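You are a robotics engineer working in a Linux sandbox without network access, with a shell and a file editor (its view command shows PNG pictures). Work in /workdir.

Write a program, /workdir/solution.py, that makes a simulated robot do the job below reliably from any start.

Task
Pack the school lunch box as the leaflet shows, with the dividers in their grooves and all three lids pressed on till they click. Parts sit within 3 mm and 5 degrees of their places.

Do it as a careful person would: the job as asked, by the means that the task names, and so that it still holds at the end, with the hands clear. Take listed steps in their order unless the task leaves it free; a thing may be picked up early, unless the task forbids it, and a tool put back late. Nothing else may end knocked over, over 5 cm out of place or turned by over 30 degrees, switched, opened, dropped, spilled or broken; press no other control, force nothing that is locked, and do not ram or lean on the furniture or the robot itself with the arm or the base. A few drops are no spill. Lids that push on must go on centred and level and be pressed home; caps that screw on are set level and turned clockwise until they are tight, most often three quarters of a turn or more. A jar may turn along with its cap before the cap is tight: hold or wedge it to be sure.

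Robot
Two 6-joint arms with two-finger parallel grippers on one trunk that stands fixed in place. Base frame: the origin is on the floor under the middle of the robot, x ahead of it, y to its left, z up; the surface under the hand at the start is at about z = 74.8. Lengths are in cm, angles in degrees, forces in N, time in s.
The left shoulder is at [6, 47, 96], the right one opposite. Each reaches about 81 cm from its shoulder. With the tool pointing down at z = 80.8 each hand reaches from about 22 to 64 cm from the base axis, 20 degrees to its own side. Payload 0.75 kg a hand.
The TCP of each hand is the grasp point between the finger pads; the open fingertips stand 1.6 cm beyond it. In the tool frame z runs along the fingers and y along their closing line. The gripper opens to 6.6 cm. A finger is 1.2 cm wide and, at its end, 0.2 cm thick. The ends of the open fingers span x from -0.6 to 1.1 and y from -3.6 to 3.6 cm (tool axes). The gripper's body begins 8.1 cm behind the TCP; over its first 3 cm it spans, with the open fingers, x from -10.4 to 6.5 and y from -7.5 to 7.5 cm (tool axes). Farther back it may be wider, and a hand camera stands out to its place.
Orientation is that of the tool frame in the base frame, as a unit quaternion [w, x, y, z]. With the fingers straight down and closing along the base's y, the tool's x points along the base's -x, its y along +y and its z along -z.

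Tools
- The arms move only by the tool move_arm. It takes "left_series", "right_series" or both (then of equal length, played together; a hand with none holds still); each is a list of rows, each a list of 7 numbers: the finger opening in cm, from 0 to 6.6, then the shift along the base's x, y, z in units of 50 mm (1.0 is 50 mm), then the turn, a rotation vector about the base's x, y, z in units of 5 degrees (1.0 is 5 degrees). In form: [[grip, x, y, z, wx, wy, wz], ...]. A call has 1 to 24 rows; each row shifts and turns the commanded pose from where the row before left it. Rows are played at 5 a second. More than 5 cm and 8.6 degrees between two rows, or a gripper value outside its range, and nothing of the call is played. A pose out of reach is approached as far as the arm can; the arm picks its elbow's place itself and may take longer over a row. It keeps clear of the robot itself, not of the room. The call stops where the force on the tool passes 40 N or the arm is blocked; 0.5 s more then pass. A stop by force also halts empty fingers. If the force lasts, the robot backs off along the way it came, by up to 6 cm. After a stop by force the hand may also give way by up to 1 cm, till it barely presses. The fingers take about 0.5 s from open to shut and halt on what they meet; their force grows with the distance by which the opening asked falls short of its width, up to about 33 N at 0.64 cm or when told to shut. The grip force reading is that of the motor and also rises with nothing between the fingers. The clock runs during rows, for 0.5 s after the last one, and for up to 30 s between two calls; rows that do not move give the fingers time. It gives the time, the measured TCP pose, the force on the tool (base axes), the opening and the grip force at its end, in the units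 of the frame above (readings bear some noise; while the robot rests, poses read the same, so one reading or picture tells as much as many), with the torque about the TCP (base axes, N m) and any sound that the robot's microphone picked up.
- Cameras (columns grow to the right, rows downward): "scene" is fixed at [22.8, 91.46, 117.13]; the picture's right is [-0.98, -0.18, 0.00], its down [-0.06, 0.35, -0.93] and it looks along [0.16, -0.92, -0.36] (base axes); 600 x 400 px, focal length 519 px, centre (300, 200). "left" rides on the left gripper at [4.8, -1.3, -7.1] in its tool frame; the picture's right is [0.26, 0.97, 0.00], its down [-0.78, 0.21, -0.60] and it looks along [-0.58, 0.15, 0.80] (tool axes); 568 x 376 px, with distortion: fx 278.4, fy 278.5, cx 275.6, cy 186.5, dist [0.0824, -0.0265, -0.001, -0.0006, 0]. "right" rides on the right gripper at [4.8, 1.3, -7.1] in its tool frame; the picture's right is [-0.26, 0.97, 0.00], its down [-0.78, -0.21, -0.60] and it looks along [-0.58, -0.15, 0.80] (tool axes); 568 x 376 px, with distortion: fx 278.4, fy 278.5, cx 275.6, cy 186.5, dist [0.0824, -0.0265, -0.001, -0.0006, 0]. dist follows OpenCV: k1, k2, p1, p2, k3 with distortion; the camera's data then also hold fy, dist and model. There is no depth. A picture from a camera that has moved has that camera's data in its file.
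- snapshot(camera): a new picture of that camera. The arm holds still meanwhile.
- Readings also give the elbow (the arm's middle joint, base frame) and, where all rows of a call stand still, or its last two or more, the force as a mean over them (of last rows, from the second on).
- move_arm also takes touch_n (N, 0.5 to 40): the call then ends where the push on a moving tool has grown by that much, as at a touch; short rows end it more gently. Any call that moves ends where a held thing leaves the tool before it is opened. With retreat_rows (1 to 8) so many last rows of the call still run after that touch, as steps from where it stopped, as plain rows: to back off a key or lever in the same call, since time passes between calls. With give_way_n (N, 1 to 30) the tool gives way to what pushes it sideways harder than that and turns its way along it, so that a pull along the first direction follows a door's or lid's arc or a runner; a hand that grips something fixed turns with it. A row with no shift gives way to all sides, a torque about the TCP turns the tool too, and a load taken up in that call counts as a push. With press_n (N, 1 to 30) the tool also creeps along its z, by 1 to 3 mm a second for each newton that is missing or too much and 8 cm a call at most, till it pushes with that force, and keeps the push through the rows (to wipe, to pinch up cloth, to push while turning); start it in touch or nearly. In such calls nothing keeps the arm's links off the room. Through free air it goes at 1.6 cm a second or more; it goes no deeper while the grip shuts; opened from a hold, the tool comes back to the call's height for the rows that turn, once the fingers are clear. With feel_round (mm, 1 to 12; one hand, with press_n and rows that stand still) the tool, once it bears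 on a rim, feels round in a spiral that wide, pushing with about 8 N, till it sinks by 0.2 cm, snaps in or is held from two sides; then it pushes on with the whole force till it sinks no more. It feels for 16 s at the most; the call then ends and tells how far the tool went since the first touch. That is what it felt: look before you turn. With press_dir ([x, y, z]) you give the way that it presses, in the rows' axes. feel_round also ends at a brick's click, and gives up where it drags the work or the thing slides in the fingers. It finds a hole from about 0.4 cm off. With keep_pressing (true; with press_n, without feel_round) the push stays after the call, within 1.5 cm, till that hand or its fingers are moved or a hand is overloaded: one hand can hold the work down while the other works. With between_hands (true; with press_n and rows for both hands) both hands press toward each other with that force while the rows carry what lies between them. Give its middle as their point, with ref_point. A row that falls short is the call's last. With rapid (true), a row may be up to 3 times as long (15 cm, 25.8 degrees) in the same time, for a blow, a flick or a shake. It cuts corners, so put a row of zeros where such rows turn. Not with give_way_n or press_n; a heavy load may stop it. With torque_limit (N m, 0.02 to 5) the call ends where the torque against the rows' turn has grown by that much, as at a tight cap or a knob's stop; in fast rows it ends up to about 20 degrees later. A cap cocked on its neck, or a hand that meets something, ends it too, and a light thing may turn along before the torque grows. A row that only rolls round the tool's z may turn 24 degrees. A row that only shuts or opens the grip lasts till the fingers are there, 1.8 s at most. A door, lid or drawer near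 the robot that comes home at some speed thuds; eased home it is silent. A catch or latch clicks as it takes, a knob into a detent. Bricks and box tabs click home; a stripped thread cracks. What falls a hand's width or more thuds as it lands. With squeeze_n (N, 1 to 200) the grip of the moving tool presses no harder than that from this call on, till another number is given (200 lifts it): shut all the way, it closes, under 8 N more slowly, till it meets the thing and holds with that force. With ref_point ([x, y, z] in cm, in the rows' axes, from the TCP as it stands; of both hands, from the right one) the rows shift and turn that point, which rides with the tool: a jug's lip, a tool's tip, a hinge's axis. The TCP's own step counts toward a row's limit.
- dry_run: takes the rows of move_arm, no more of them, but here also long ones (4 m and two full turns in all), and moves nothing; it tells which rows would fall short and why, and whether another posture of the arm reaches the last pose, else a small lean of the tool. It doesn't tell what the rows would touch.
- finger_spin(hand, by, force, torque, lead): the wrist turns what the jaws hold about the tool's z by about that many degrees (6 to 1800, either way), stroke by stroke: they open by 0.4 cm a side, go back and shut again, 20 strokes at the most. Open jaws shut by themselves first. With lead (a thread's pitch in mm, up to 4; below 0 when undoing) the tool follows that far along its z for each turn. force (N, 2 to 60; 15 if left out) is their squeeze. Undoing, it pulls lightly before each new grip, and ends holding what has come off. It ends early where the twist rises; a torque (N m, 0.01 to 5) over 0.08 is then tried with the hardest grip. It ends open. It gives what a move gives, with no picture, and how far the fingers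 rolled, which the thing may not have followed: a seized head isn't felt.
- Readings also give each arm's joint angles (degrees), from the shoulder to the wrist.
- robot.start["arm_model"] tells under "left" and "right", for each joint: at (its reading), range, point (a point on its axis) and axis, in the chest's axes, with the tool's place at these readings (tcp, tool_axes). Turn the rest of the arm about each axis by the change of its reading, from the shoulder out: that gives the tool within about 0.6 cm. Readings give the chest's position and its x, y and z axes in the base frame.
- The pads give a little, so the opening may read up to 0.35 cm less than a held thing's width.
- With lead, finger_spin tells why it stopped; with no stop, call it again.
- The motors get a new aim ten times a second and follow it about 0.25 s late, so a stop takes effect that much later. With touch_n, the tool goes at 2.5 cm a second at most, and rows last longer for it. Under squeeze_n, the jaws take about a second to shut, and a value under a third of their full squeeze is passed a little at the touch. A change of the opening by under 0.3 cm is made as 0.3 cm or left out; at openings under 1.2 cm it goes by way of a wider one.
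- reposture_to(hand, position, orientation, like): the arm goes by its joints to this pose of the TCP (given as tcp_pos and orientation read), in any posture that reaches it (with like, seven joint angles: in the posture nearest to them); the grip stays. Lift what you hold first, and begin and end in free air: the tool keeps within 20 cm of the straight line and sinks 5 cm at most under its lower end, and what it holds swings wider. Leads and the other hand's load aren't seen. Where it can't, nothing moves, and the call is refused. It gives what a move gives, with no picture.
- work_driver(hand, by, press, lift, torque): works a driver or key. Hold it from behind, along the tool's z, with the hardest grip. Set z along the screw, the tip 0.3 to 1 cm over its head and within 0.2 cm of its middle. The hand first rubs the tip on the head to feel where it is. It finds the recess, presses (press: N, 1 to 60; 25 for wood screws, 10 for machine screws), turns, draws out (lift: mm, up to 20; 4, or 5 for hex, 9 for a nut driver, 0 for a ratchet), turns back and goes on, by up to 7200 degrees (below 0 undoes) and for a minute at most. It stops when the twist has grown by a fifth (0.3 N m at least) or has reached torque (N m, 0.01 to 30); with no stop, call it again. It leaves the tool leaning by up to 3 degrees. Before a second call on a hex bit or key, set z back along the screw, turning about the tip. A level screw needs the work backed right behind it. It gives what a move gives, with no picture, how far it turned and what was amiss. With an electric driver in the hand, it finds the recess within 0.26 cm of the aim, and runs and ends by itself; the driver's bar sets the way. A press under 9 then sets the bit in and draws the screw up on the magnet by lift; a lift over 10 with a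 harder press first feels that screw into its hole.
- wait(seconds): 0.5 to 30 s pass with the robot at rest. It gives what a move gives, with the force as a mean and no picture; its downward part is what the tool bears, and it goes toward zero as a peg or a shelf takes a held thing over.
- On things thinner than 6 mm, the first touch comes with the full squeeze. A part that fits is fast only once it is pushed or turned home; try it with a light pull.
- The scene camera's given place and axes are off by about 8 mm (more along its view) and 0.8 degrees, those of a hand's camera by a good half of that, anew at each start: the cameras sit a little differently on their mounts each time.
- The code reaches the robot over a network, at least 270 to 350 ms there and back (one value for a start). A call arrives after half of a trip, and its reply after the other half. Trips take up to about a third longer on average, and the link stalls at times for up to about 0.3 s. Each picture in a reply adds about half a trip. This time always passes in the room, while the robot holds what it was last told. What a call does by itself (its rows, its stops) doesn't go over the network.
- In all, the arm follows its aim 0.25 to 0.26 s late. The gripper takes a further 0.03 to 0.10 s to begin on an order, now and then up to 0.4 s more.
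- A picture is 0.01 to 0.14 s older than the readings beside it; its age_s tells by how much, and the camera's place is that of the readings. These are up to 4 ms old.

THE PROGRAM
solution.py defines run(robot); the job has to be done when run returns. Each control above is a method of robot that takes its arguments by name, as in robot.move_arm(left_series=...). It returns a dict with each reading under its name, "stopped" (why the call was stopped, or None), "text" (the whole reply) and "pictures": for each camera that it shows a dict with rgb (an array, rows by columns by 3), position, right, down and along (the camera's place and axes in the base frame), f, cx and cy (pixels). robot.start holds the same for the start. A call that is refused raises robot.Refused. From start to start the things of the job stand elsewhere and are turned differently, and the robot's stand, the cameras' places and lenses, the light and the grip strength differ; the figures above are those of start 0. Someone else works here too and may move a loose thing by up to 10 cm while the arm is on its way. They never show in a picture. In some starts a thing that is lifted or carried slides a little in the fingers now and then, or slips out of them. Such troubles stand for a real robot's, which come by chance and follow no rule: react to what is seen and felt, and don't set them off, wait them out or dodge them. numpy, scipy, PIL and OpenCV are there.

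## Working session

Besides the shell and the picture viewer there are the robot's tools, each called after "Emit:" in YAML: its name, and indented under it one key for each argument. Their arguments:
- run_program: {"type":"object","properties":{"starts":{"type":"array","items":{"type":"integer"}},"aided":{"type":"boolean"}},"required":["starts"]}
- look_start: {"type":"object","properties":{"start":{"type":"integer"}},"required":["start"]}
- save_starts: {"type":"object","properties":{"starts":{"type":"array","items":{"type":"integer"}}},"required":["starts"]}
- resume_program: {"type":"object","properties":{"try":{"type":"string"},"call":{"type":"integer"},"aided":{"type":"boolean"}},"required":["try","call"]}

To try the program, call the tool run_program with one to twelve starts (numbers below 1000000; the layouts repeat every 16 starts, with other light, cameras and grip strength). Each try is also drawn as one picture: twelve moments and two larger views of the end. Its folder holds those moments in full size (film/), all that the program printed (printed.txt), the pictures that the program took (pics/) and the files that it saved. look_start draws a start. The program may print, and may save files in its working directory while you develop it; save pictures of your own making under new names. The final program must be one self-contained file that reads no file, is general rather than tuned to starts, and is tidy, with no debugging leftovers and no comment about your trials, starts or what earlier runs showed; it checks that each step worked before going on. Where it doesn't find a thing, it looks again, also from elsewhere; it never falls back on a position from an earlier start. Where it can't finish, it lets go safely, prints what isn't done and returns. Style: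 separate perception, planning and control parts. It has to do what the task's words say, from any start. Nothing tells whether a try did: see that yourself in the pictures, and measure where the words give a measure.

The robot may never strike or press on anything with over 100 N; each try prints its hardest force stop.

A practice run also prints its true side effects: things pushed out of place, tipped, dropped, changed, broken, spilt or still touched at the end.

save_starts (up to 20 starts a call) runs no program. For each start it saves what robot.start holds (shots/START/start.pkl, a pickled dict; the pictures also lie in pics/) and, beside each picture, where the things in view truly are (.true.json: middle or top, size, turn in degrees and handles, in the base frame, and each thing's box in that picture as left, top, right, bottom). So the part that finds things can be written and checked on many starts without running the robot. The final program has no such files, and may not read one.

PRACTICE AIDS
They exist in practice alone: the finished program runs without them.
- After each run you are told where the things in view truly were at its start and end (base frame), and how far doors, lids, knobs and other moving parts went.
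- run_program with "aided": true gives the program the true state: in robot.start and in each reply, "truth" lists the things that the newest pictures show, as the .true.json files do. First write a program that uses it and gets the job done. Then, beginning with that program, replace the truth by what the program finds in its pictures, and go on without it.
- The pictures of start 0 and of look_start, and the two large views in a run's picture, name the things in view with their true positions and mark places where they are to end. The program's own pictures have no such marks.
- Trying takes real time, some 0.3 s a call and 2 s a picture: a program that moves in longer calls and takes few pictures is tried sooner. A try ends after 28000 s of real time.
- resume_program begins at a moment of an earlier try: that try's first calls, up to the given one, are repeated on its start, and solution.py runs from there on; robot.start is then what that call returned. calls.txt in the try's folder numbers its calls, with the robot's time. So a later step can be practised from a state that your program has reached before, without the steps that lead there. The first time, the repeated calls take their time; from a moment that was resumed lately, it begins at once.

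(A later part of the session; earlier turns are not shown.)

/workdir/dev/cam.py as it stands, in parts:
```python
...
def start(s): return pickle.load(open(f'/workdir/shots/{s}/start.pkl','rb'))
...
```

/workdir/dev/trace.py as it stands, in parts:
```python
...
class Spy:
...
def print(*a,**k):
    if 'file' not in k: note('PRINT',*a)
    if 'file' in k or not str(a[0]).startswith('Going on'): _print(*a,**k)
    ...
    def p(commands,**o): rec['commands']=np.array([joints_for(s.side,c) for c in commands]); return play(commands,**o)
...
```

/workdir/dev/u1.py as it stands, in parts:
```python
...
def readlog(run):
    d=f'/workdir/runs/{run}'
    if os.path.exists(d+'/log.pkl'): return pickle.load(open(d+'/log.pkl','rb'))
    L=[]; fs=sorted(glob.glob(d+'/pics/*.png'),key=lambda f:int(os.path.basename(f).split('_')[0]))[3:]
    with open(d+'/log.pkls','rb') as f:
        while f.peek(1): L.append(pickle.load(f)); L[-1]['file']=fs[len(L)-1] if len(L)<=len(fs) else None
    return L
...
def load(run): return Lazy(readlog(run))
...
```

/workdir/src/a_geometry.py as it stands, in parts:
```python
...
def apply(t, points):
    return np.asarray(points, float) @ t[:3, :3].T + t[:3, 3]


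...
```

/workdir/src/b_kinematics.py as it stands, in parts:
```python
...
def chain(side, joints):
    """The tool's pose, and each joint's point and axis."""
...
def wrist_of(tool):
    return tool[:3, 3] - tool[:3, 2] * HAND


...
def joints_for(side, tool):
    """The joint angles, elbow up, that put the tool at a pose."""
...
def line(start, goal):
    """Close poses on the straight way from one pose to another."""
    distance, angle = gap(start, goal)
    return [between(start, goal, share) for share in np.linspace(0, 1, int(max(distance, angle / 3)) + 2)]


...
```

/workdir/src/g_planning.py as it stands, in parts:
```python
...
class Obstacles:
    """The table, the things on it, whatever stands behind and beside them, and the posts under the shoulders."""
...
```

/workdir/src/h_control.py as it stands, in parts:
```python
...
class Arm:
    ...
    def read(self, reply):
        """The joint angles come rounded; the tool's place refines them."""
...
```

```bash
cd /workdir && cat src/h_*.py src/b_*.py
```

```text
# =============================================================================
# Control: moving the arms
# =============================================================================
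class Joints:
    """Sag and friction of an arm's soft joints, learnt from where the arm comes to rest."""
    STIFFNESS = np.array([2.0, 4.4, 3.9, 0.6, 1.2, 0.25])  # N m a degree
    FRICTION = np.array([0.19, 1.0, 0.38, 0.25, 0.35, 0.33])  # degrees by which a joint trails
    STILL = np.array([0.05, 0.08, 0.12, 0.12, 0.12, 0.2])  # a smaller turn isn't asked for

    def __init__(self):
        self.terms = np.c_[[0, -0.1, 0.25, 0, 0, 0], self.FRICTION]
        self.spread = np.array([np.diag([0.5 * f, 0.15 * f]) ** 2 for f in self.FRICTION])

    @staticmethod
    def loading(angles):
        """How the arm's weight adds to each joint's sag, and by what factor it changes its friction."""
        _, points, axes = chain("left", angles)
        load = np.linalg.norm((points[3] + 8 * axes[5] - points[0])[:2]) / 50
        return np.array([0, 1.7 * load, 0, 0, 0, 0]), np.array([1, 0.28 + 0.9 * load, 1, 1, 1, 1])

    def aim(self, angles, senses):
        """The command under which joints that turn in those senses arrive at those angles."""
        sag, factors = self.loading(angles)
        return angles - sag - self.terms[:, 0] + self.terms[:, 1] * factors * senses

    def learn(self, angles, misses, senses, travel):
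        factors = self.loading(angles)[1]
        for j, friction in enumerate(self.FRICTION):
            self.spread[j] += np.diag([0.03 + 0.15 * friction * min(travel / 40, 1), 0.01 * friction]) ** 2
            if senses[j]:
                row = np.array([1, -senses[j] * factors[j]])
                gain = self.spread[j] @ row / (row @ self.spread[j] @ row + 0.13 ** 2)
                self.terms[j] += gain * np.clip(misses[j], -0.5, 0.5)
                self.spread[j] -= np.outer(gain, row @ self.spread[j])


def paced(costs):
    """Where along a path each row ends, if a row may cost one: gentle at both ends."""
    total = max(costs.sum(), 1e-6)
    count = int(total) + 3
    rows = np.arange(count)
    speeds = np.minimum(np.minimum((rows + 1) / 2, 0.15 * 2.0 ** (count - 1 - rows)), 1)
    while speeds.sum() < total:
        speeds = np.insert(speeds, len(speeds) // 2, 1)
    marks = np.cumsum(speeds) / speeds.sum() * total
    return np.interp(marks, np.r_[0, np.cumsum(costs)], np.arange(len(costs) + 1))


class Arm:
    """Moves one hand along true poses."""

    def __init__(self, robot, hand):
        self.robot, self.hand, self.side = robot, hand, hand.side
        self.joints = Joints()
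        self.grip = self.release = OPEN
        self.adrift, self.clicks, self.mounts = False, 0, []
        self.read(robot.start)
        self.command = tool_at(self.side, self.joints.aim(hand.flange.readings, 0))

    @property
    def pose(self):
        return self.hand.tool.pose

    def read(self, reply):
        """The joint angles come rounded; the tool's place refines them."""
        self.reply = reply
        self.clicks += bool(re.search(r"heard:.*(snap|click)", reply["text"]))
        mirror = -1 if self.side == "left" else 1
        angles = np.array(reply[self.side + "_joint angles"])[[0, 1, 3, 4, 5, 6]] * [mirror, 1, 1, mirror, 1, mirror]
        place = tool_at(self.side, angles)[:3, 3]
        self.hand.read(angles + np.linalg.pinv(lever_arms(self.side, angles, place), 0.1)
                       @ (reply[self.side + "_tcp_pos"] - place))
        self.hand.opening = reply[self.side + "_gripper_width"]

    def read_camera(self, picture):
        """A picture's place tells the joint angles finely, once the first few have shown how it rides on the tool."""
        nominal = camera_mount(self.side)
        if len(self.mounts) < 10:
            self.mounts.append(step_of(inverse(tool_at(self.side, self.hand.flange.readings) @ nominal) @ picture.given))
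        self.hand.read(joints_for(self.side, picture.given @ inverse(nominal @ nudge(np.mean(self.mounts, 0)))))

    def play(self, commands, **options):
        """Send commanded poses as rows; tells why they were stopped, if so."""
        rows = []
        for command in commands:
            shift = command[:3, 3] - self.command[:3, 3]
            rotation = turn_vector(command[:3, :3] @ self.command[:3, :3].T)
            count = int(max(np.linalg.norm(shift) / 4.8, np.linalg.norm(rotation) / 8.4)) + 1
            rows += [[float(self.grip), *map(float, np.r_[shift, rotation] / 5 / count)]] * count
            self.command = command
        for part in np.array_split(np.array(rows), (len(rows) + 23) // 24):
            self.read(self.robot.move_arm(**{self.side + "_series": part.tolist()}, **options))
            stopped = self.reply["stopped"] or ("out of reach" if "hand out of reach" in self.reply["text"] else None)
            if stopped:
                return self.lose_command(stopped)
        return None

    def lose_command(self, reason):
        """The arm isn't where it was sent, so its commanded pose is only roughly known."""
        self.command, self.adrift = tool_at(self.side, self.hand.flange.readings), True
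        return reason

    def follow(self, path, pace=3.5, free=True, **options):
        """Go along close true poses by so many cm a row, making up for sag and friction."""
        start = self.hand.flange.readings
        joints = np.array([self.hand.readings_for(tool) for tool in path])
        steps = np.array([gap(a, b) for a, b in zip(path, path[1:])])
        costs = np.max([steps[:, 0] / pace, steps[:, 1] / (2.2 * pace),
                        np.abs(np.diff(joints, axis=0)).max(1) / (3 * pace)], axis=0)
        anchor, senses, commands = start.copy(), np.zeros(6), []
        for at in paced(costs):
            angles = np.array([np.interp(at, np.arange(len(path)), joint) for joint in joints.T])
            moving = np.abs(angles - anchor) > Joints.STILL
            senses[moving], anchor[moving] = np.sign(angles - anchor)[moving], angles[moving]
            commands.append(tool_at(self.side, self.joints.aim(angles, senses)))
        commands += [commands[-1]] * 2 + [tool_at(self.side, self.joints.aim(angles, 0))]
        stopped = self.play(commands, **options)
        if free and not stopped:
            if not self.adrift and gap(self.pose, path[-1])[0] > 1.7:
                self.adrift = True
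                return "it fell short"
            misses = self.hand.flange.readings - angles
            self.joints.learn(angles, misses, senses * (not self.adrift), np.linalg.norm(angles - start))
        return stopped

    def go(self, target, pace=1.0, **options):
        return self.follow(line(self.pose, target), pace, **options)

    def push(self, force):
        """Press straight down with about that force, and let up again."""
        angles = self.hand.flange.readings
        torques = -lever_arms(self.side, angles, tool_at(self.side, angles)[:3, 3])[2] / DEG / 100
        resting = self.joints.aim(angles, 0)
        loaded = self.joints.aim(angles, np.clip(torques * 20, -1, 1)) + force * torques / Joints.STIFFNESS
        shares = [0.25, 0.5, 0.7, 0.85, 1, 1, 1, 1]
        stopped = self.play([tool_at(self.side, resting + share * (loaded - resting)) for share in shares])
        self.play([tool_at(self.side, self.joints.aim(self.hand.flange.readings, 0))] * 2)
        return stopped

    def anchor(self):
        """Put the commanded pose at a known place again, as is needed after a stop."""
        command = tool_at(self.side, self.joints.aim(self.hand.flange.readings, 0))
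        vector = turn_vector(command[:3, :3]) * DEG
        angle = np.linalg.norm(vector)
        try:
            self.read(self.robot.reposture_to(
                hand=self.side, position=command[:3, 3].tolist(), like=self.reply[self.side + "_joint angles"],
                orientation=np.r_[np.cos(angle / 2), np.sin(angle / 2) * vector / angle].tolist()))
        except self.robot.Refused:
            return
        self.command, self.adrift = command, bool(self.reply["stopped"])

    def set_grip(self, opening, rows=3, **options):
        self.grip = opening
        return self.play([self.command] * rows, **options)


# =============================================================================
# Kinematics
# =============================================================================
SIDES = ("left", "right")
SHOULDERS = {"left": np.array([6.0, 47.0, 96.0]), "right": np.array([6.0, -47.0, 96.0])}
UPPER_ARM, UPPER_ARM_BEND, FOREARM, HAND = 30.594, 11.31, 30.0, 19.99
JOINT_RANGES = np.array([[-175, 175], [-104, 70], [2, 157], [-175, 175], [-105, 126], [-175, 175]])
DOWN = np.diag([-1.0, 1.0, -1.0])
OPEN = 6.6


def other(side):
    return SIDES[1 - SIDES.index(side)]


def about_y(angle):
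    c, s = np.cos(angle * DEG), np.sin(angle * DEG)
    return np.array([[c, 0, s], [0, 1, 0], [-s, 0, c]])


def about_z(angle):
    c, s = np.cos(angle * DEG), np.sin(angle * DEG)
    return np.array([[c, -s, 0], [s, c, 0], [0, 0, 1]])


def leaning(yaw, lean):
    """The tool pointing down, leaning forward about its level closing line."""
    return about_z(yaw) @ about_y(-lean) @ DOWN


def slant_of(tool):
    """By what angle the tool doesn't point straight down."""
    return 180 - tilt_of(tool)


def chain(side, joints):
    """The tool's pose, and each joint's point and axis."""
    waist = about_z(joints[0])
    forearm = waist @ about_y(joints[1] + joints[2])
    rolled = forearm @ about_z(joints[3])
    hand = rolled @ about_y(joints[4]) @ about_z(joints[5])
    shoulder = SHOULDERS[side]
    elbow = shoulder + (waist @ about_y(joints[1] + UPPER_ARM_BEND))[:, 2] * UPPER_ARM
    wrist = elbow + forearm[:, 2] * FOREARM
    points = np.array([shoulder, shoulder, elbow, wrist, wrist, wrist])
    axes = np.array([Z, waist[:, 1], waist[:, 1], forearm[:, 2], rolled[:, 1], hand[:, 2]])
    return pose(wrist + hand[:, 2] * HAND, hand), points, axes


def tool_at(side, joints):
    return chain(side, joints)[0]


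def wrist_of(tool):
    return tool[:3, 3] - tool[:3, 2] * HAND


def stretch(side, tool):
    """The distance from shoulder to wrist."""
    return np.linalg.norm(wrist_of(tool) - SHOULDERS[side])


def toward_shoulder(side, point):
    """The level direction from a point to a shoulder."""
    way = (SHOULDERS[side] - point) * [1, 1, 0]
    return way / np.linalg.norm(way)


def joints_for(side, tool):
    """The joint angles, elbow up, that put the tool at a pose."""
    x, y, z = wrist_of(tool) - SHOULDERS[side]
    cosine = (x * x + y * y + z * z - UPPER_ARM ** 2 - FOREARM ** 2) / (2 * UPPER_ARM * FOREARM)
    bend = np.arccos(np.clip(cosine, -1, 1))
    waist = np.arctan2(y, x) / DEG
    upper = (np.arctan2(np.hypot(x, y), z)
             - np.arctan2(FOREARM * np.sin(bend), UPPER_ARM + FOREARM * np.cos(bend))) / DEG
    rest = (about_z(waist) @ about_y(upper + bend / DEG)).T @ tool[:3, :3]
    return np.array([waist, upper - UPPER_ARM_BEND, bend / DEG + UPPER_ARM_BEND,
                     np.arctan2(rest[1, 2], rest[0, 2]) / DEG,
                     np.arccos(np.clip(rest[2, 2], -1, 1)) / DEG,
                     np.arctan2(rest[2, 1], -rest[2, 0]) / DEG])


def lever_arms(side, joints, point):
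    """How far a point that rides with the tool moves for a degree of each joint."""
    _, points, axes = chain(side, joints)
    return np.cross(axes, point - points).T * DEG


def within_range(joints, margin):
    """Whether joint angles keep off their stops, and the wrist off its dead centre."""
    margins = margin * np.array([1, 0.3, 1, 1, 1, 1])
    inside = (joints > JOINT_RANGES[:, 0] + margins) & (joints < JOINT_RANGES[:, 1] - margins)
    return inside.all() and joints[4] > margin


def yaw_and_lean(tool):
    """The tool's turn about the vertical, and the rotation vector of its lean after that turn."""
    rotation = tool[:3, :3] @ DOWN
    axis = np.cross(rotation[2], Z)
    lean = axis / (np.linalg.norm(axis) + 1e-12) * tilt_of(rotation)
    return yaw_of(rotation @ turn(-lean)), lean


def line(start, goal):
    """Close poses on the straight way from one pose to another."""
    distance, angle = gap(start, goal)
    return [between(start, goal, share) for share in np.linspace(0, 1, int(max(distance, angle / 3)) + 2)]


def sweep(side, start, goal, bulge):
    """Close poses along which the hand turns the way its joints allow, and the wrist bulges so far off a straight line."""
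    (yaw, lean), (last_yaw, last_lean) = yaw_and_lean(start), yaw_and_lean(goal)
    reach = max(stretch(side, start), stretch(side, goal), 57) + 1
    for swing in sorted(wrap(last_yaw - yaw) + np.array([-360, 0, 360]), key=abs):
        count = int(max(gap(start, goal)[0] / 1.5, abs(swing) / 4, np.linalg.norm(last_lean - lean) / 3, 2 * bulge)) + 2
        path = []
        for share in np.linspace(0, 1, count):
            rotation = about_z(yaw + share * swing) @ turn(lean + share * (last_lean - lean)) @ DOWN
            wrist = (1 - share) * wrist_of(start) + share * wrist_of(goal)
            position = wrist + HAND * rotation[:, 2] - bulge * np.sin(np.pi * share) * toward_shoulder(side, wrist)
            position[2] = (1 - share) * start[2, 3] + share * goal[2, 3]
            path.append(pose(position, rotation))
        joints = np.array([joints_for(side, tool) for tool in path])
        if (np.abs(np.diff(joints, axis=0)).max() < 60 and all(within_range(q, 5.0) for q in joints[1:-1])
                and all(stretch(side, tool) < reach for tool in path)):
            return path
    return None
```

```bash
cd /workdir && grep -n "robot's body" -r runs/*/notes.txt | cut -c1-260 | awk -F: '{print $1}' | sort | uniq -c; grep -n -m3 -B12 "robot's body" runs/025_start145/notes.txt | cut -c1-330 | head -60; cat dev/trace.py | head -80
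```

```text
      1 runs/016_start33/notes.txt
      2 runs/016_start35/notes.txt
     23 runs/016_start41/notes.txt
      5 runs/017_start47/notes.txt
     24 runs/025_start145/notes.txt
204- 315  1139     #172 r yellow pot True 125/135 v0.92 true [ 10.5 -33.8   5.4] foot 2.9 y-89 t0 est [ 10.13 -33.92   5.3 ] y29.5 t0.3
205- 315  1139  DROP yellow pot 0.35
206- 318  1153 !! move_to Trouble('the yellow pot slipped out of the fingers')
207- 318  1153 PRINT Going on after a mishap: the yellow pot slipped out of the fingers.
208- 318  1153 look_for [yellow pot] [ 52.1  -14.21  81.03]
209- 323  1172 found 176 [('yellow pot', 3, '[0.23 0.11 0.26]', 0, 83)]
210- 323  1172 move_to yellow pot P[32.   1.  74.8] <right c6.9 at[ 1.82 -0.  ] y180 l35 t0,0>
211- 323  1172  take yellow pot <right c6.9 at[ 1.82 -0.  ] y180 l35 t0,0> 2.0
212- 330  1196     grip right 0 -> 5.26 8.4
213- 331  1198     #178 r yellow pot True 118/129 v0.89 true [ 15.6 -39.8   5.8] foot 1.8 y149 t83 est [ 15.18 -39.86   5.97] y-117.6 t1.2
214- 331  1198  set_down right goal[32.   1.  74.8] 2.0
215- 334  1210     #179 r yellow pot True 116/123 v0.88 true [ -6.2 -16.9  10.3] foot 7.7 y-120 t2 est [ -6.29 -16.81  10.24] y-1.2 t0.3
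216: 335  1213   REPLY right hand out of reach, approached as far as the arm can: row 4 (row 4: the arm would meet the robot's body; short by 0.4 cm and 0.0 degrees)
217- 335  1213     go right err [ 0.2  -0.26  3.12] [1.3, 4.0, 5.0]
218- 335  1213  !! set_down Trouble('the right arm was stopped (out of reach)')
219- 335  1213 !! move_to Trouble('the right arm was stopped (out of reach)')
220- 335  1213 PRINT Going on after a mishap: the right arm was stopped (out of reach).
221- 335  1213 put_back right
222- 335  1213  set_down right goal[32.   1.  74.8] 2.0
223- 336  1216     go right err [-0.05 -0.21  0.37] [-0.5, 5.8, -3.2]
224- 336  1216   anchor
225- 339  1221     #180 r yellow pot True 115/122 v0.88 true [ -6.4 -16.8  10.5] foot 7.9 y-120 t2 est [ -6.46 -16.76  10.44] y-1.1 t0.4
226: 340  1224   REPLY right hand out of reach, approached as far as the arm can: row 5 (row 5: the arm would meet the robot's body; short by 0.9 cm and 0.0 degrees)
227- 340  1224     go right err [ 0.1  -0.36  2.93] [-0.2, 4.0, 4.7]
228- 340  1224  !! set_down Trouble('the right arm was stopped (out of reach)')
229- 340  1224 !! put_back Trouble('the right arm was stopped (out of reach)')
230- 340  1224 PRINT Going on after a mishap: the right arm was stopped (out of reach).
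231- 340  1224 put_back right
232- 340  1224  set_down right goal[32.   1.  74.8] 2.0
233- 341  1226   anchor
234- 344  1231     #181 r yellow pot True 115/122 v0.88 true [ -6.4 -16.7  10.5] foot 7.8 y-120 t3 est [ -6.28 -16.62  10.08] y-0.8 t3.7
235: 345  1234   REPLY right hand out of reach, approached as far as the arm can: row 4 (row 4: the arm would meet the robot's body; short by 0.5 cm and 0.0 degrees)


# ---------------------------------------------------------------- development tracing
import pickle, time, traceback, resource
np.set_printoptions(precision=2, suppress=True, linewidth=200)
class Trace:
    NAMES={'lunch box':'teal lunch box','sandwich':'sandwich quarter','purple pot':'purple snack pot','yellow pot':'yellow snack pot','muffin':'chocolate muffin','box lid':'lunch box lid','closed purple pot':'purple snack pot','closed yellow pot':'yellow snack pot'}
    def __init__(s): s.f=open('notes.txt','w'); s.truth={}; s.log=[]; s.t=0; s.calls=0; s.depth=0; s.t0=time.time(); s.npic=0; s.scene=None
    def note(s,*a): print(f'{s.calls:4d} {s.t:5.0f}'+' '*s.depth,*a,file=s.f); s.f.flush()
    def take(s,r):
        names={t['name'] for t in r.get('truth',[])}
        for n in names: s.truth[n]=[t for t in r['truth'] if t['name']==n]
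    def true(s,thing):
        ts=s.truth.get(s.NAMES.get(thing.kind.name,thing.kind.name))
        return min(ts,key=lambda t:np.linalg.norm(np.array(t['centre'])-thing.middle)) if ts else None
    def rel(s,thing):
        t=s.true(thing); b=s.true(s.scene.box)
        if not t or not b: return ''
        B=flat_pose(*b['centre'][:2],74.8,b['yaw']+90)
        if thing is s.scene.box: return f"true {t['centre'][:2]} {t['yaw']+90:.0f} est {thing.place[:2]} {yaw_of(thing.pose):.1f}"
        L=inverse(s.scene.box.pose)@thing.pose
        return f"true {apply(inverse(B),t['centre'])} foot {t['foot_top_z'][0]-74.8:.1f} y{t['yaw']:.0f} t{t['tilt']} est {apply(inverse(s.scene.box.pose),thing.middle)} y{yaw_of(L):.1f} t{tilt_of(L):.1f}"
TR=Trace(); note=TR.note
class Spy:
    def __init__(s,robot): s.r=robot; s.start=robot.start; s.Refused=robot.Refused; TR.take(robot.start)
    def __getattr__(s,name):
        def call(**kw):
            r=getattr(s.r,name)(**kw); TR.calls+=name!='snapshot'; TR.t=r.get('t',TR.t); TR.take(r)
            if name=='snapshot': TR.npic+=1
            else:
                x=[l for l in r['text'].split('\n') if not l.startswith(('t:','left_','right_','chest','stops so','left joints allow','right joints allow')) and l.strip()]
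                if x: note('REPLY',' | '.join(x)[:330])
            return r
        return call
def short(v):
    if isinstance(v,Thing): return v.kind.name
    if isinstance(v,(Arm,Hand)): return v.side
    if isinstance(v,Grasp): y,l=yaw_and_lean(v.hold); return f'<{v.side} c{v.cost:.1f} at{v.hold[:2,3]} y{y:.0f} l{-l[1]:.0f} t{yaw_of(v.first_turn):.0f},{yaw_of(v.last_turn):.0f}>'
    if isinstance(v,Goal): return f'goal{v.local[:3,3]}'
    if isinstance(v,np.ndarray) and v.shape==(4,4): return f'P{v[:3,3]}'
    if isinstance(v,(list,tuple)): return '['+','.join(short(x) for x in v[:6])+']'
    if isinstance(v,(Scene,View)): return ''
    return str(v)[:60]
def traced(owner,name,after=None,head=True):
    f=owner[name] if isinstance(owner,dict) else getattr(owner,name); skip=0 if isinstance(owner,dict) else 1
    def g(*a,**k):
        if head: note(name,*[short(x) for x in a[skip:]]); TR.depth+=1
        try: r=f(*a,**k)
        except Exception as e:
            if head: TR.depth-=1; note('!!',name,repr(e)[:200])
            raise
        if head: TR.depth-=1
        if after: after(r,*a,**k)
        return r
    if isinstance(owner,dict): owner[name]=g
    else: setattr(owner,name,g)
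def _view(r,s,arm):
    _fits.clear()
    sc=s.scene; TR.scene=sc; d=r.picture.data
    TR.log.append(dict(side=arm.side,call=TR.calls,c={**d,'rgb':None},warmth=arm.hand.warmth,cam=arm.hand.camera.pose,
        tools={k:(h.tool.pose,h.opening) for k,h in sc.hands.items()},things=[(t.kind.name,t.pose,t.sightings) for t in sc.things],truth=dict(TR.truth),mats=[m.pose for m in sc.mats]))
    with open('log.pkls','ab') as f: pickle.dump(TR.log[-1],f)
    TR.log[-1]=dict(side=arm.side)
traced(Mover,'view',_view,False)
_fits=[]
def _fit(r,*a,**k): _fits.append(r)
traced(View,'fit',_fit,False)
def _track(r,s,view,thing):
    f=_fits[-1] if len(_fits)==1 else max(_fits[-3:],key=lambda f:f.matched); n=len(_fits); _fits.clear()
    if r is False or (r is None and f.expected>=(20 if f.visible>.2 else 55)) or (r and s.holder(thing)):
        note(f'  #{len(TR.log)-1}',TR.log[-1]['side'][0],thing.kind.name,r,f'{f.matched}/{f.expected} v{f.visible:.2f}',TR.rel(thing) if r else '')
traced(Scene,'track',_track,False)
def _adopt(r,s,view,thing,c): _fits.clear(); note(f'  #{len(TR.log)-1} adopt',thing.kind.name,f'm{max(x[0] for x in c):.2f}',thing.place,f'y{yaw_of(thing.pose):.0f} t{tilt_of(thing.pose):.0f}',(TR.true(thing) or {}).get('centre',''))
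traced(Scene,'adopt',_adopt,False)
traced(Scene,'locate_fingers',lambda r,s,h,p:note('fingers',r,step_of(inverse(camera_mount(h.side))@h.camera.local)),False)
traced(TableMap,'mat',lambda r,*a:note('mat',r[0][:2,3],'%.0f %.2f'%(yaw_of(r[0]),r[1])),False)
traced(Scene,'settle_mats',lambda r,s,m:note('mats',r,'edges %.1f %.1f'%(s.near_edge,s.far_edge),[t['centre'] for n in ('white draining board','grey snack board') for t in TR.truth.get(n,[])]),False)
def _go(r,s,target,*a,**k):
    e=(s.pose-target)[:3,3]
    if np.abs(e).max()>.3: note('  go',s.side,'err',e,s.reply[s.side+'_ft_force'])
```

```bash
cd /workdir && cat dev/rb.py dev/fin.py dev/sum.sh dev/build.sh dev/ed.py; ls runs | tail -20; ls runs/025_start145
```

```text
exec(open('/workdir/dev/u1.py').read())
import re
class R:
    start=pickle.load(open('/workdir/shots/0/start.pkl','rb')); Refused=KeyError
def rebuild(run,i):
    L=load(run); s=L[i]
    job=Job(R); sc=job.scene
    for t,(n,P,k) in zip(sc.things,s['things']): t.kind,t.local,t.sightings=KINDS[n],P,k
    for m,P in zip(sc.mats,s['mats']): m.local,m.sightings=P,1
    sc.near_edge,sc.far_edge=map(float,re.findall(r'mats True edges (\S+) (\S+)',open(f'/workdir/runs/{run}/notes.txt').read())[-1])
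    for t in sc.parts:
        if t.sightings and (np.abs(apply(inverse(sc.box.pose),t.place)[:2])<(8,11)).all() and t.place[2]<80: t.parent,t.local=sc.box,inverse(sc.box.pose)@t.local
    for k,(T,o) in s['tools'].items(): sc.hands[k].flange.readings=joints_for(k,T); sc.hands[k].opening=o
    job.tray=sc.mats[0]
    return job,sc,L
exec(open('/workdir/dev/u1.py').read())
import glob
G={'freezer block':[(0,0)],'sandwich quarter':[(3.5,0),(-3.5,0)],'purple snack pot':[(3.83,7.13)],'yellow snack pot':[(-3.83,7.13)],'chocolate muffin':[(3.83,-7.13)],'satsuma':[(-3.83,-7.13)],'lunch box lid':[(0,0)]}
for f in sorted(glob.glob(f'/workdir/runs/{sys.argv[1]}*')):
    L=readlog(f[14:]); T=L[-1]['truth']
    if not T: continue
    out=[]
    for n,gs in G.items():
        last=next((s for s in L[::-1] if n in s['truth']),None)
        # box truth at the time when this thing's truth last changed
        k=len(L)-1
        while k and L[k-1]['truth'].get(n) is not None and L[k-1]['truth'][n]==L[k]['truth'][n]: k-=1
        b=L[k]['truth']['teal lunch box'][0]; B=flat_pose(*b['centre'][:2],74.8,b['yaw']+90)
        for t in T.get(n,[]):
            p=apply(inverse(B),t['centre']); e=min((p[:2]-g for g in gs),key=np.linalg.norm)
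            out.append(f"{n.split()[0][:4]} {np.linalg.norm(e):.2f}"+(f"/{wrap(t['yaw']-b['yaw'],90):.0f}" if n[:4] in('free','sand') else '')+(f"t{t['tilt']}" if t['tilt']>2 else ''))
    print(f[14:],' '.join(out))
#!/bin/bash
# summary of a batch
for d in /workdir/runs/$1_*; do echo "== ${d##*/} $(grep END $d/notes.txt | cut -c1-60)"; grep -E "PRINT|found|REPLY|Traceback|Error|anchor" $d/notes.txt | grep -v "heard: snap" | cut -c1-${2:-170} | awk '{k=$0; $1="";$2=""; if(c[$0]++<2) print k}' | head -${3:-14}; done
#!/bin/bash
cd /workdir
cat src/*.py dev/trace.py "$@" > solution.py && python3 -m py_compile solution.py && rm -rf __pycache__
def sub(path, old, new, count=1):
    path='/workdir/src/'+[f for f in __import__('os').listdir('/workdir/src') if f.startswith(path)][0]
    s=open(path).read()
    assert s.count(old)>=1, (path, old)
    assert count!=1 or s.count(old)==1, (path, old, s.count(old))
    open(path,'w').write(s.replace(old,new))
def cut(path, start, end, new=''):
    path='/workdir/src/'+[f for f in __import__('os').listdir('/workdir/src') if f.startswith(path)][0]
    s=open(path).read(); assert s.count(start)==1,(start,s.count(start)); a=s.index(start); b=s.index(end,a+1) if end else len(s)
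    open(path,'w').write(s[:a]+new+s[b:])
023_start145
023_start147
023_start150
023_start152
023_start154
023_start155
024_start145
024_start147
024_start150
024_start152
024_start154
024_start156
025_start144
025_start145
025_start146
025_start148
025_start150
025_start153
025_start154
025_start157
calls.txt
film
film.png
log.pkls
moves.pkl
notes.txt
pics
printed.txt
solution.py
```

```bash
cd /workdir && cat dev/u1.py | head -30; cat > dev/t_body.py <<'E'
exec(open('/workdir/dev/rb.py').read())
np.set_printoptions(precision=1,suppress=True)
L=load('025_start145')
for i in (179,180,181):
    T,o=L[i]['tools']['right']
    print(i,T[:3,3],'z',T[:3,2].round(2),'x',T[:3,0].round(2),'wrist',wrist_of(T),joints_for('right',T), chain('right',joints_for('right',T))[1][2])
E
python3 dev/t_body.py; grep -h -B3 "robot's body" runs/016_start33/notes.txt runs/016_start35/notes.txt runs/017_start47/notes.txt | cut -c1-220 | head -40; python3 -c "
import pickle; s=pickle.load(open('/workdir/shots/0/start.pkl','rb')); print(s.keys()); print(s['text'][:1500])"
```

```text
exec(open('/workdir/dev/an.py').read())
import glob
def readlog(run):
    d=f'/workdir/runs/{run}'
    if os.path.exists(d+'/log.pkl'): return pickle.load(open(d+'/log.pkl','rb'))
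    L=[]; fs=sorted(glob.glob(d+'/pics/*.png'),key=lambda f:int(os.path.basename(f).split('_')[0]))[3:]
    with open(d+'/log.pkls','rb') as f:
        while f.peek(1): L.append(pickle.load(f)); L[-1]['file']=fs[len(L)-1] if len(L)<=len(fs) else None
    return L
def fetch(s):
    r=s['c']['rgb']
    if r is None: s['c']['rgb']=np.ascontiguousarray(cv2.imread(s['file'])[...,::-1])
    elif r.ndim<3: s['c']['rgb']=cv2.imdecode(r,1)
    return s
def pic(s): return Picture(fetch(s)['c'],s.get('warmth',1.0))
class Lazy(list):
    def __getitem__(s,i):
        r=list.__getitem__(s,i)
        return [fetch(x) for x in r] if isinstance(i,slice) else fetch(r)
def load(run): return Lazy(readlog(run))
def sheet(ims,cols,name,scale=1):
    ims=[cv2.resize(i,None,fx=scale,fy=scale,interpolation=cv2.INTER_AREA) if scale!=1 else i for i in ims]
    h=max(i.shape[0] for i in ims); w=max(i.shape[1] for i in ims)
    ims=[np.pad(i,((0,h-i.shape[0]),(0,w-i.shape[1]),(0,0))) for i in ims]
    while len(ims)%cols: ims.append(np.zeros_like(ims[0]))
    im=np.vstack([np.hstack(ims[k:k+cols]) for k in range(0,len(ims),cols)])
    cv2.imwrite(f'/workdir/tmp/{name}.png',im[...,::-1])
def label(im,t):
    im=np.ascontiguousarray(im).astype(np.uint8).copy(); cv2.putText(im,str(t),(4,18),0,.6,(255,255,0),2); return im
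def wires(s,im=None,kinds=None):
179 [31.   0.8 87.3] z [ 0.7 -0.  -0.7] x [ 0.7 -0.   0.7] wrist [ 16.5   0.9 101.1] [ 77.6  37.6  82.4 -53.8  61.5 -74.4] [ 11.  -24.5 116.1]
180 [31.   0.8 87.5] z [ 0.7 -0.  -0.7] x [ 0.7 -0.   0.7] wrist [ 16.5   0.8 101.3] [ 77.6  37.3  82.5 -53.4  61.5 -74.6] [ 10.9 -24.6 116.2]
181 [31.   0.9 87.4] z [ 0.7  0.  -0.7] x [ 0.7 -0.   0.7] wrist [ 16.6   0.9 101.3] [ 77.5  37.4  82.3 -53.2  61.2 -75.1] [ 11.  -24.6 116.2]
 230   822 INSPECT freezer block true [0.  0.1 1.2] foot 0.4 y90 t0 est [0.01 0.12 1.19] y0.5 t0.1
 230   822 DONE freezer block true [0.  0.1 1.2] foot 0.4 y90 t0 est [0.01 0.12 1.19] y0.5 t0.1
 230   822 take sandwich <left c0.7 at[0.45 0.  ] y0 l-0 t180,0>
 233   833  REPLY left hand out of reach, approached as far as the arm can: row 15 (row 15: the arm would meet the robot's body; short by 0.4 cm and 1.0 degrees)
--
 212   768    go right err [0.18 0.16 1.88] [1.3, 0.4, 2.4]
 213   771    go right err [0.09 0.07 1.7 ] [3.5, -2.1, 0.6]
 214   775    go right err [ 0.05 -0.13  2.03] [-3.7, 3.7, -1.1]
 216   782  REPLY right hand out of reach, approached as far as the arm can: row 7 (row 7: the arm would meet the robot's body; short by 0.3 cm and 0.0 degrees)
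--
 224   807 look_around [sandwich] [ 31.89 -41.13  75.55]
 227   822    #130 adopt sandwich m0.90 [ 32.66 -41.28  74.8 ] y170 t0 [31.4, -41.3, 76.9]
 228   828    #131 r sandwich False 28/48 v1.00 
 231   843  REPLY right hand out of reach, approached as far as the arm can: row 9 (row 9: the arm would meet the robot's body; short by 0.6 cm and 0.0 degrees)
--
 241   876    grip right 0 -> 4.61 2.7
 242   878    #135 r sandwich True 111/150 v0.86 true [ -6.4 -48.2   4.3] foot 1.9 y134 t14 est [ -6.13 -48.29   4.  ] y-137.3 t13.4
 242   878 set_down right goal[-3.5   0.    1.88] 3.3199999999999994
 244   886  REPLY right hand out of reach, approached as far as the arm can: row 15 (row 15: the arm would meet the robot's body; short by 0.6 cm and 4.0 degrees)
--
 244   886 PRINT Going on after a mishap: the right arm was stopped (out of reach).
 244   886 set_down right goal[-3.5   0.    1.88] 3.3199999999999994
 244   886  anchor
 246   889  REPLY right hand out of reach, approached as far as the arm can: row 2 (row 2: the arm would meet the robot's body; short by 0.6 cm and 5.0 degrees)
--
 246   889 PRINT Going on after a mishap: the right arm was stopped (out of reach).
 246   889 set_down right goal[-3.5   0.    1.88] 3.3199999999999994
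 246   889  anchor
 248   892  REPLY right hand out of reach, approached as far as the arm can: row 3 (row 3: the arm would meet the robot's body; short by 0.6 cm and 5.0 degrees)
--
 262   930    grip right 0 -> 4.99 2.4
 263   933    #139 r sandwich True 91/154 v0.92 true [ -7.1 -48.7   4.2] foot 2.0 y132 t16 est [ -6.63 -48.35   3.42] y-137.0 t19.1
 263   933 set_down right goal[-3.5   0.    1.88] 3.3199999999999994
 265   942  REPLY right hand out of reach, approached as far as the arm can: row 17 (row 17: the arm would meet the robot's body; short by 0.3 cm and 4.0 degrees)
--
 265   942 PRINT Going on after a mishap: the right arm was stopped (out of reach).
 265   942 set_down right goal[-3.5   0.    1.88] 3.3199999999999994
 265   942  anchor
 267   945  REPLY right hand out of reach, approached as far as the arm can: row 4 (row 4: the arm would meet the robot's body; short by 0.2 cm and 5.0 degrees)
dict_keys(['stopped', 'text', 't', 'left_tcp_pos', 'left_orientation', 'left_ft_force', 'left_torque', 'left_gripper_width', 'left_finger_force', 'left_joint angles', 'left_elbow', 'right_tcp_pos', 'right_orientation', 'right_ft_force', 'right_torque', 'right_gripper_width', 'right_finger_force', 'right_joint angles', 'right_elbow', 'chest position', 'chest axes', 'pictures', 'arm_model'])
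t: 0.0
left_tcp_pos: [32.07, 15.08, 106.51]
left_orientation: [-0.003, 0.001, 1.0, 0.005]
left_ft_force: [-0.2, 0.4, 0.2]
left_torque: [0.0, 0.01, -0.01]
left_gripper_width: 6.61
left_finger_force: 0.0
left_joint angles: [50.8, 10.9, 0.0, 75.0, 0.0, 94.7, 50.6]
left_elbow: [13.3, 38.08, 124.31]
right_tcp_pos: [38.95, -15.09, 96.67]
right_orientation: [-0.004, -0.001, 1.0, -0.004]
right_ft_force: [-0.2, 0.2, 0.3]
right_torque: [-0.01, 0.02, -0.02]
right_gripper_width: 6.61
right_finger_force: 0.1
right_joint angles: [44.0, 21.6, 0.0, 78.2, 0.0, 81.0, 43.9]
right_elbow: [17.91, -35.48, 121.69]
chest position: [0.01, -0.01, 96.01]
chest axes: [[1.0, -0.0002, 0.0], [0.0002, 1.0, 0.0], [0.0, 0.0, 1.0]]
```

View /workdir/runs/025_start145/film.png

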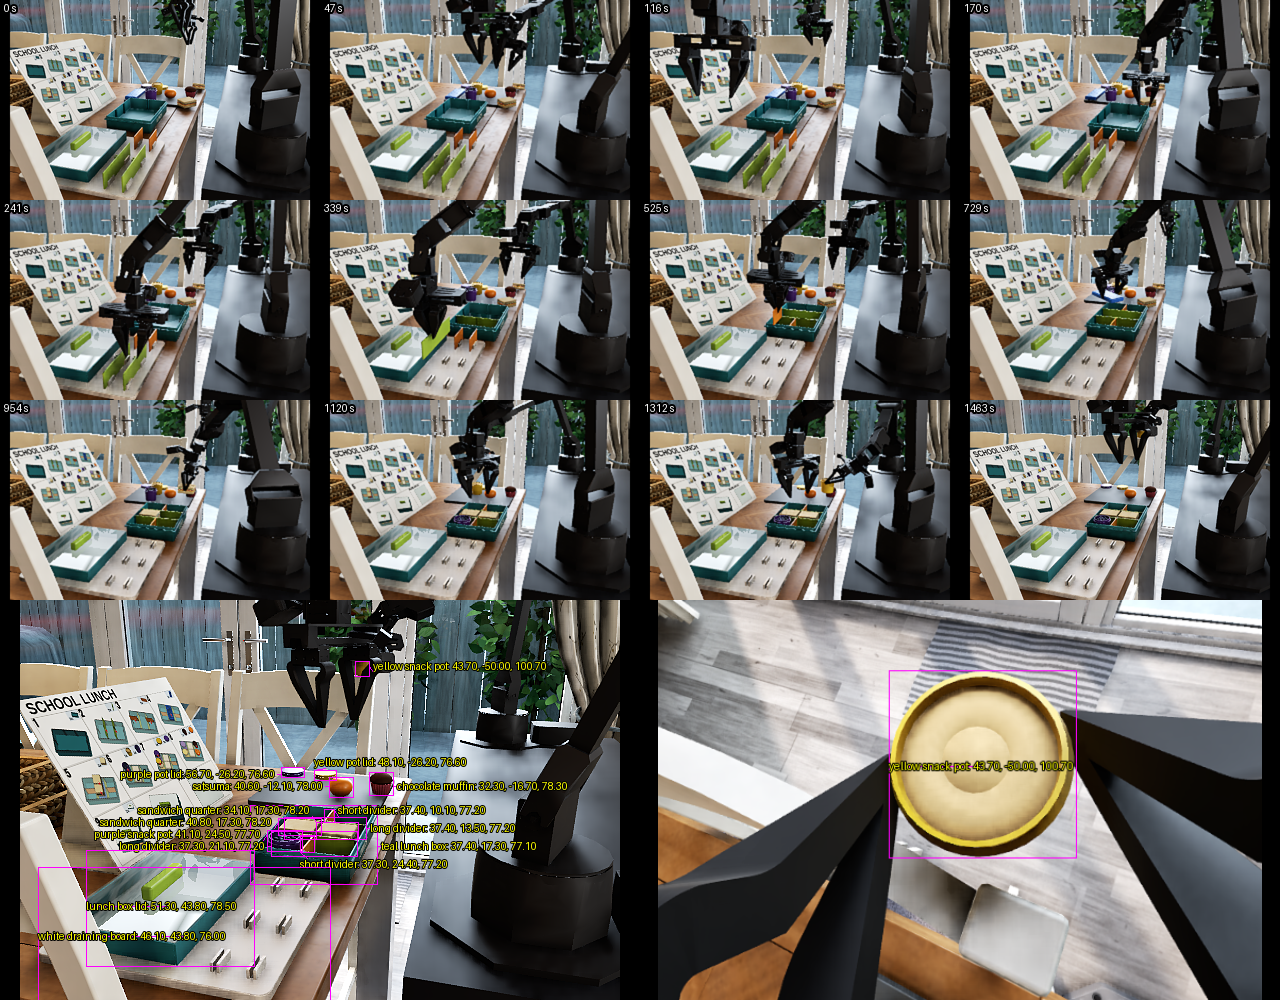

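```bash
cd /workdir && cat > dev/t_plat.py <<'E'
import pickle, numpy as np, cv2
s=pickle.load(open('/workdir/shots/0/start.pkl','rb')); p=s['pictures']['scene']
im=cv2.resize(np.ascontiguousarray(p['rgb'][...,::-1]),None,fx=2,fy=2,interpolation=cv2.INTER_CUBIC)
im=(255*(im/255.)**0.6).astype(np.uint8)
def pr(x):
    d=np.array(x)-p['position']; z=d@p['along']; return tuple(int(2*v) for v in (p['cx']+p['f']*(d@p['right'])/z, p['cy']+p['f']*(d@p['down'])/z))
for z,c in ((83.3,(0,255,0)),):
  for x in (10,14,18,22):
    cv2.line(im,pr((x,-60,z)),pr((x,60,z)),c,1)
  for y in (-60,-47,0,47,60): cv2.line(im,pr((0,y,z)),pr((22,y,z)),c,1)
cv2.imwrite('/workdir/tmp/plat.png',im)
E
python3 dev/t_plat.py
```

```text
(no output)
```

View /workdir/tmp/plat.png

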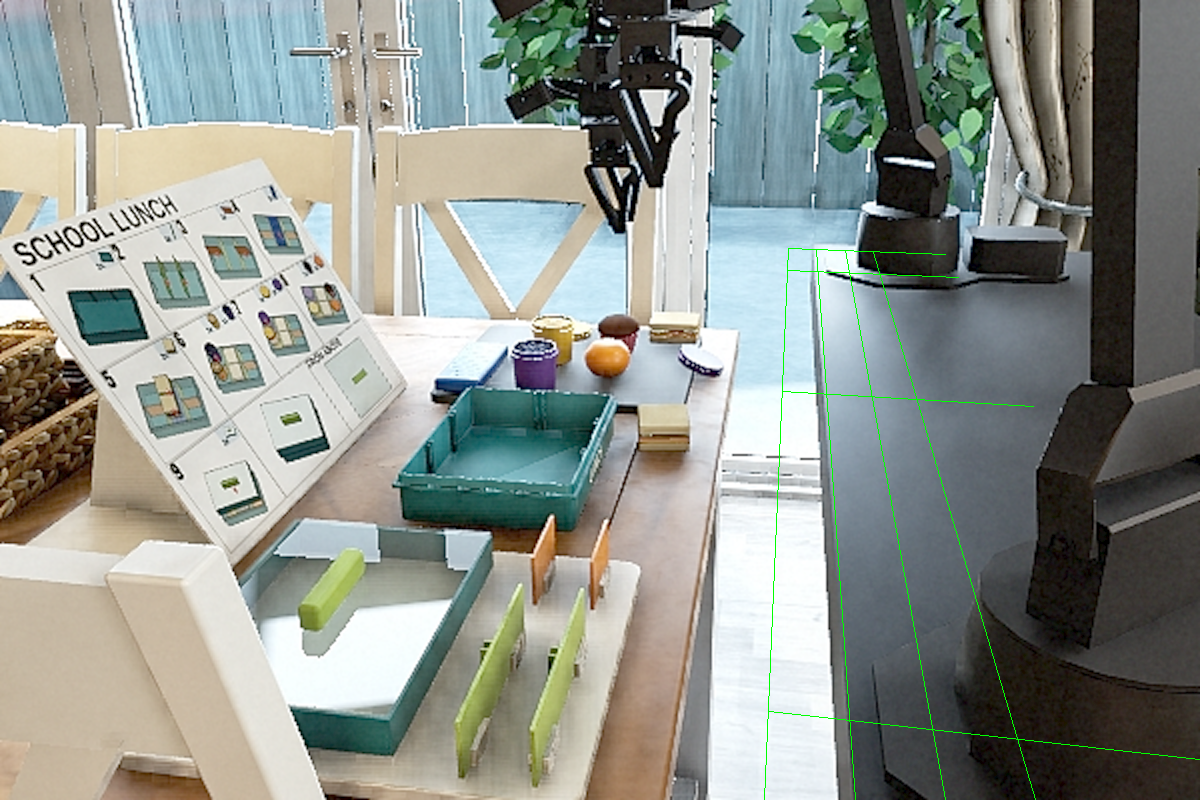

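```bash
cd /workdir && grep -n "PALM" src/*.py | head; grep -n -A8 "^PALM" src/e_*.py src/a_*.py src/c_*.py | head -30; cat > dev/t_body.py <<'E'
exec(open('/workdir/dev/rb.py').read())
np.set_printoptions(precision=1,suppress=True)
L=load('025_start145')
T,o=L[180]['tools']['right']
for z in (87.5,86,85,84.3,83,81.3):
    t=T.copy(); t[2,3]=z
    hull=apply(t,Obstacles.PALM_WIRE)
    print(z,np.linalg.norm(np.maximum(hull[:,::2]-(18.4,83.3),0),axis=1).min())
# all poses with pictures in recent runs
for run in [os.path.basename(r) for r in glob.glob('/workdir/runs/02[25]_*')]:
    m=9
    for s in readlog(run):
        for k,(t,o) in s['tools'].items():
            hull=apply(t,Obstacles.PALM_WIRE); m=min(m,np.linalg.norm(np.maximum(hull[:,::2]-(18.4,83.3),0),axis=1).min())
    print(run,round(m,1),end='; ')
E
python3 dev/t_body.py
```

```text
src/e_things.py:148:PALM = [block((-3.2, 3), (-7.6, 7.6), (-10.2, -8.1)), block((3, 6.5), (-2.8, 2.8), (-9.5, -7.1)),
src/f_scene.py:50:        self.grippers = [(inverse(hand.tool.pose) @ camera.pose, fingers(hand.opening) + PALM * (hand.camera is not camera))
src/g_planning.py:213:    return fingers(opening) + PALM
src/g_planning.py:225:    PALM_WIRE = np.vstack([solid.wire(3.0) for solid in PALM])
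src/g_planning.py:241:        hull = np.r_[corners, apply(tool, self.PALM_WIRE)]
src/g_planning.py:544:    points = np.vstack([solid.wire() for solid in fingers(opening)] + [Obstacles.PALM_WIRE])
src/e_things.py:148:PALM = [block((-3.2, 3), (-7.6, 7.6), (-10.2, -8.1)), block((3, 6.5), (-2.8, 2.8), (-9.5, -7.1)),
src/e_things.py-149-        block((-11.5, -3), (-3.5, 3.5), (-14, -9.9)), block((-3.5, 3), (-3, 3), (-22, -10))]
src/e_things.py-150-
src/e_things.py-151-
src/e_things.py-152-def finger_edges(opening):
src/e_things.py-153-    """Points on those edges of the fingers that the hand's own camera sees sharply, and their directions."""
src/e_things.py-154-    corners = np.array([(0.96, 0, 1.6), (-0.07, 0, 1.6), (-1.57, 0.38, -3), (0.96, 0.07, 1.6), (1.91, 1.96, -3)])
src/e_things.py-155-    points, tangents = [], []
src/e_things.py-156-    for sign in (1, -1):
87.5 2.7302680458291917
86 1.2302680458291917
85 0.2302680458291917
84.3 0.0
83 0.0
81.3 0.0
022_start159 0.3; 022_start147 4.3; 025_start145 1.6; 022_start151 1.0; 022_start154 9; 025_start148 6.1; 025_start154 7.0; 025_start146 6.7; 025_start153 3.3; 022_start155 9; 025_start144 6.8; 022_start150 5.3; 022_start145 6.3; 025_start157 1.5; 025_start150 4.1; 022_start149 3.6; 022_start156 9; 022_start152 0.3; 
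```

```bash
cd /workdir && grep -n "grips_tried" src/*.py; sed -n 1,158p src/c_*.py
```

```text
src/f_scene.py:15:        self.former, self.grips_tried, self.groove_seen = None, [], []
src/g_planning.py:287:    return 3 * sum((np.array(gap(tool, tried)) < (2.5, 12)).all() for tried in thing.grips_tried)
src/i_skills.py:260:        thing.grips_tried.append(planned)


# =============================================================================
# Perception: what is believed about the arms and the things
# =============================================================================
def carry_step(source, target):
    """The matrix that restates a small step of one pose as a step of another."""
    relative = inverse(target) @ source
    rotation = relative[:3, :3]
    result = np.zeros((6, 6))
    result[:3, :3] = result[3:, 3:] = rotation
    result[:3, 3:] = np.cross(relative[:3, 3], rotation.T).T * DEG
    return result


class Belief:
    """An extended Kalman filter over a tree of frames, six numbers to each."""

    def __init__(self):
        self.frames = []
        self.covariance = np.zeros((0, 0))

    def add(self, frame, sigmas):
        size = len(self.covariance)
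        self.frames.append(frame)
        self.covariance = np.pad(self.covariance, (0, 6))
        self.covariance[size:, size:] = np.diag(np.square(sigmas))
        return slice(size, size + 6)

    def doubt(self, frame, sigmas):
        """The frame may have moved by about that much along and about its own axes."""
        self.covariance[frame.slot, frame.slot] += np.diag(np.square(sigmas))

    def reset(self, frame, parent, local, sigmas):
        """Forget all about a frame and begin anew."""
        self.covariance[frame.slot] = self.covariance[:, frame.slot] = 0
        frame.parent, frame.local = parent, local
        self.doubt(frame, sigmas)

    def fade(self, frame, keep, sigmas):
        """Let a frame's local pose decay toward none at all."""
        frame.local = nudge(keep * step_of(frame.local))
        self.covariance[frame.slot] *= keep
        self.covariance[:, frame.slot] *= keep
        self.doubt(frame, np.sqrt(1 - keep ** 2) * np.asarray(sigmas))

    def attach(self, frame, parent):
        """From now on the frame rides with that parent; None is the room."""
        at = frame.pose
        rows = frame.sensitivity(at) - (parent.sensitivity(at) if parent else 0)
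        self.covariance[frame.slot] = rows @ self.covariance
        self.covariance[:, frame.slot] = self.covariance @ rows.T
        frame.parent, frame.local = parent, inverse(parent.pose) @ at if parent else at

    def displace(self, frame, offset):
        """Put a frame elsewhere on the same body."""
        rows = carry_step(np.eye(4), offset)
        self.covariance[frame.slot] = rows @ self.covariance[frame.slot]
        self.covariance[:, frame.slot] = self.covariance[:, frame.slot] @ rows.T
        frame.local = frame.local @ offset

    def relative(self, frame, viewer):
        """How the state's errors move a frame as seen from another, or in the room."""
        at = frame.pose
        return frame.sensitivity(at) - (viewer.sensitivity(at) if viewer else 0)

    def spread(self, frame, viewer=None):
        rows = self.relative(frame, viewer)
        return rows @ self.covariance @ rows.T

    def surprise(self, rows, misfit, noise):
        return misfit @ np.linalg.solve(rows @ self.covariance @ rows.T + noise, misfit)

    def update(self, rows, misfit, noise):
        shared = self.covariance @ rows.T
        gain = np.linalg.solve(rows @ shared + noise, shared.T).T
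        step = gain @ misfit
        covariance = self.covariance - gain @ shared.T
        self.covariance = (covariance + covariance.T) / 2 + np.diag((0.03 * step) ** 2)
        for frame in self.frames:
            frame.correct(step[frame.slot])


class Frame:
    """An uncertain pose, relative to a parent frame or to the room."""

    def __init__(self, belief, parent, local, sigmas):
        self.belief, self.parent, self.local = belief, parent, local
        self.slot = belief.add(self, sigmas)

    @property
    def pose(self):
        return self.parent.pose @ self.local if self.parent else self.local

    def sensitivity(self, at):
        """How the state's errors move a pose that rides with this frame."""
        rows = self.parent.sensitivity(at) if self.parent else np.zeros((6, len(self.belief.covariance)))
        rows[:, self.slot] += carry_step(self.pose, at)
        return rows

    def correct(self, step):
        self.local = self.local @ nudge(step)


class Flange:
    """The frame at an arm's end: its joints' readings are off by unknown angles."""

    def __init__(self, belief, side):
        self.belief, self.side = belief, side
        self.readings, self.offsets = np.zeros(6), np.zeros(6)
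        self.slot = belief.add(self, [0.9, 0.7, 0.7, 2.5, 2.0, 4.0])

    @property
    def pose(self):
        return tool_at(self.side, self.readings + self.offsets)

    def sensitivity(self, at):
        _, points, axes = chain(self.side, self.readings + self.offsets)
        rows = np.zeros((6, len(self.belief.covariance)))
        rows[:3, self.slot] = at[:3, :3].T @ np.cross(axes, at[:3, 3] - points).T * DEG
        rows[3:, self.slot] = at[:3, :3].T @ axes.T
        return rows

    def correct(self, step):
        self.offsets = self.offsets + step


def camera_mount(side):
    """The hand camera's nominal pose in the tool frame."""
    sign = 1 if side == "left" else -1
    right, along = np.array([0.2565 * sign, 0.9665, 0.0]), np.array([-0.5762, 0.153 * sign, 0.8028])
    along /= np.linalg.norm(along)
    right = (right - along * (right @ along)) / np.linalg.norm(right)
    return pose([4.8, -1.3 * sign, -7.05], np.stack([right, np.cross(along, right), along], 1))


class Hand:
    """Where a hand's fingers and camera truly are, given its arm's readings."""
    FLEX = [0.07, 0.07, 0.07, 0.12, 0.12, 0.12]

    def __init__(self, belief, side):
        self.belief, self.side = belief, side
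        self.flange = Flange(belief, side)
        self.flex = Frame(belief, self.flange, np.eye(4), self.FLEX)
        self.tool = Frame(belief, self.flex, np.eye(4), [0.1, 0.1, 0.15, 0.2, 0.2, 0.2])
        self.camera = Frame(belief, self.tool, camera_mount(side), [0.35, 0.35, 0.5, 0.4, 0.4, 0.4])
        self.opening, self.held, self.warmth = OPEN, None, 1.0

    def read(self, readings):
        """Take in the joint angles as the motors report them."""
        travel = np.linalg.norm(readings - self.flange.readings)
        self.belief.fade(self.flex, np.exp(-travel / 60), self.FLEX)
        self.flange.readings = readings

    def readings_for(self, tool):
        """What the joints will read when the tool truly is at a pose."""
        flange = tool @ inverse(self.flex.local @ self.tool.local)
        return joints_for(self.side, flange) - self.flange.offsets
```

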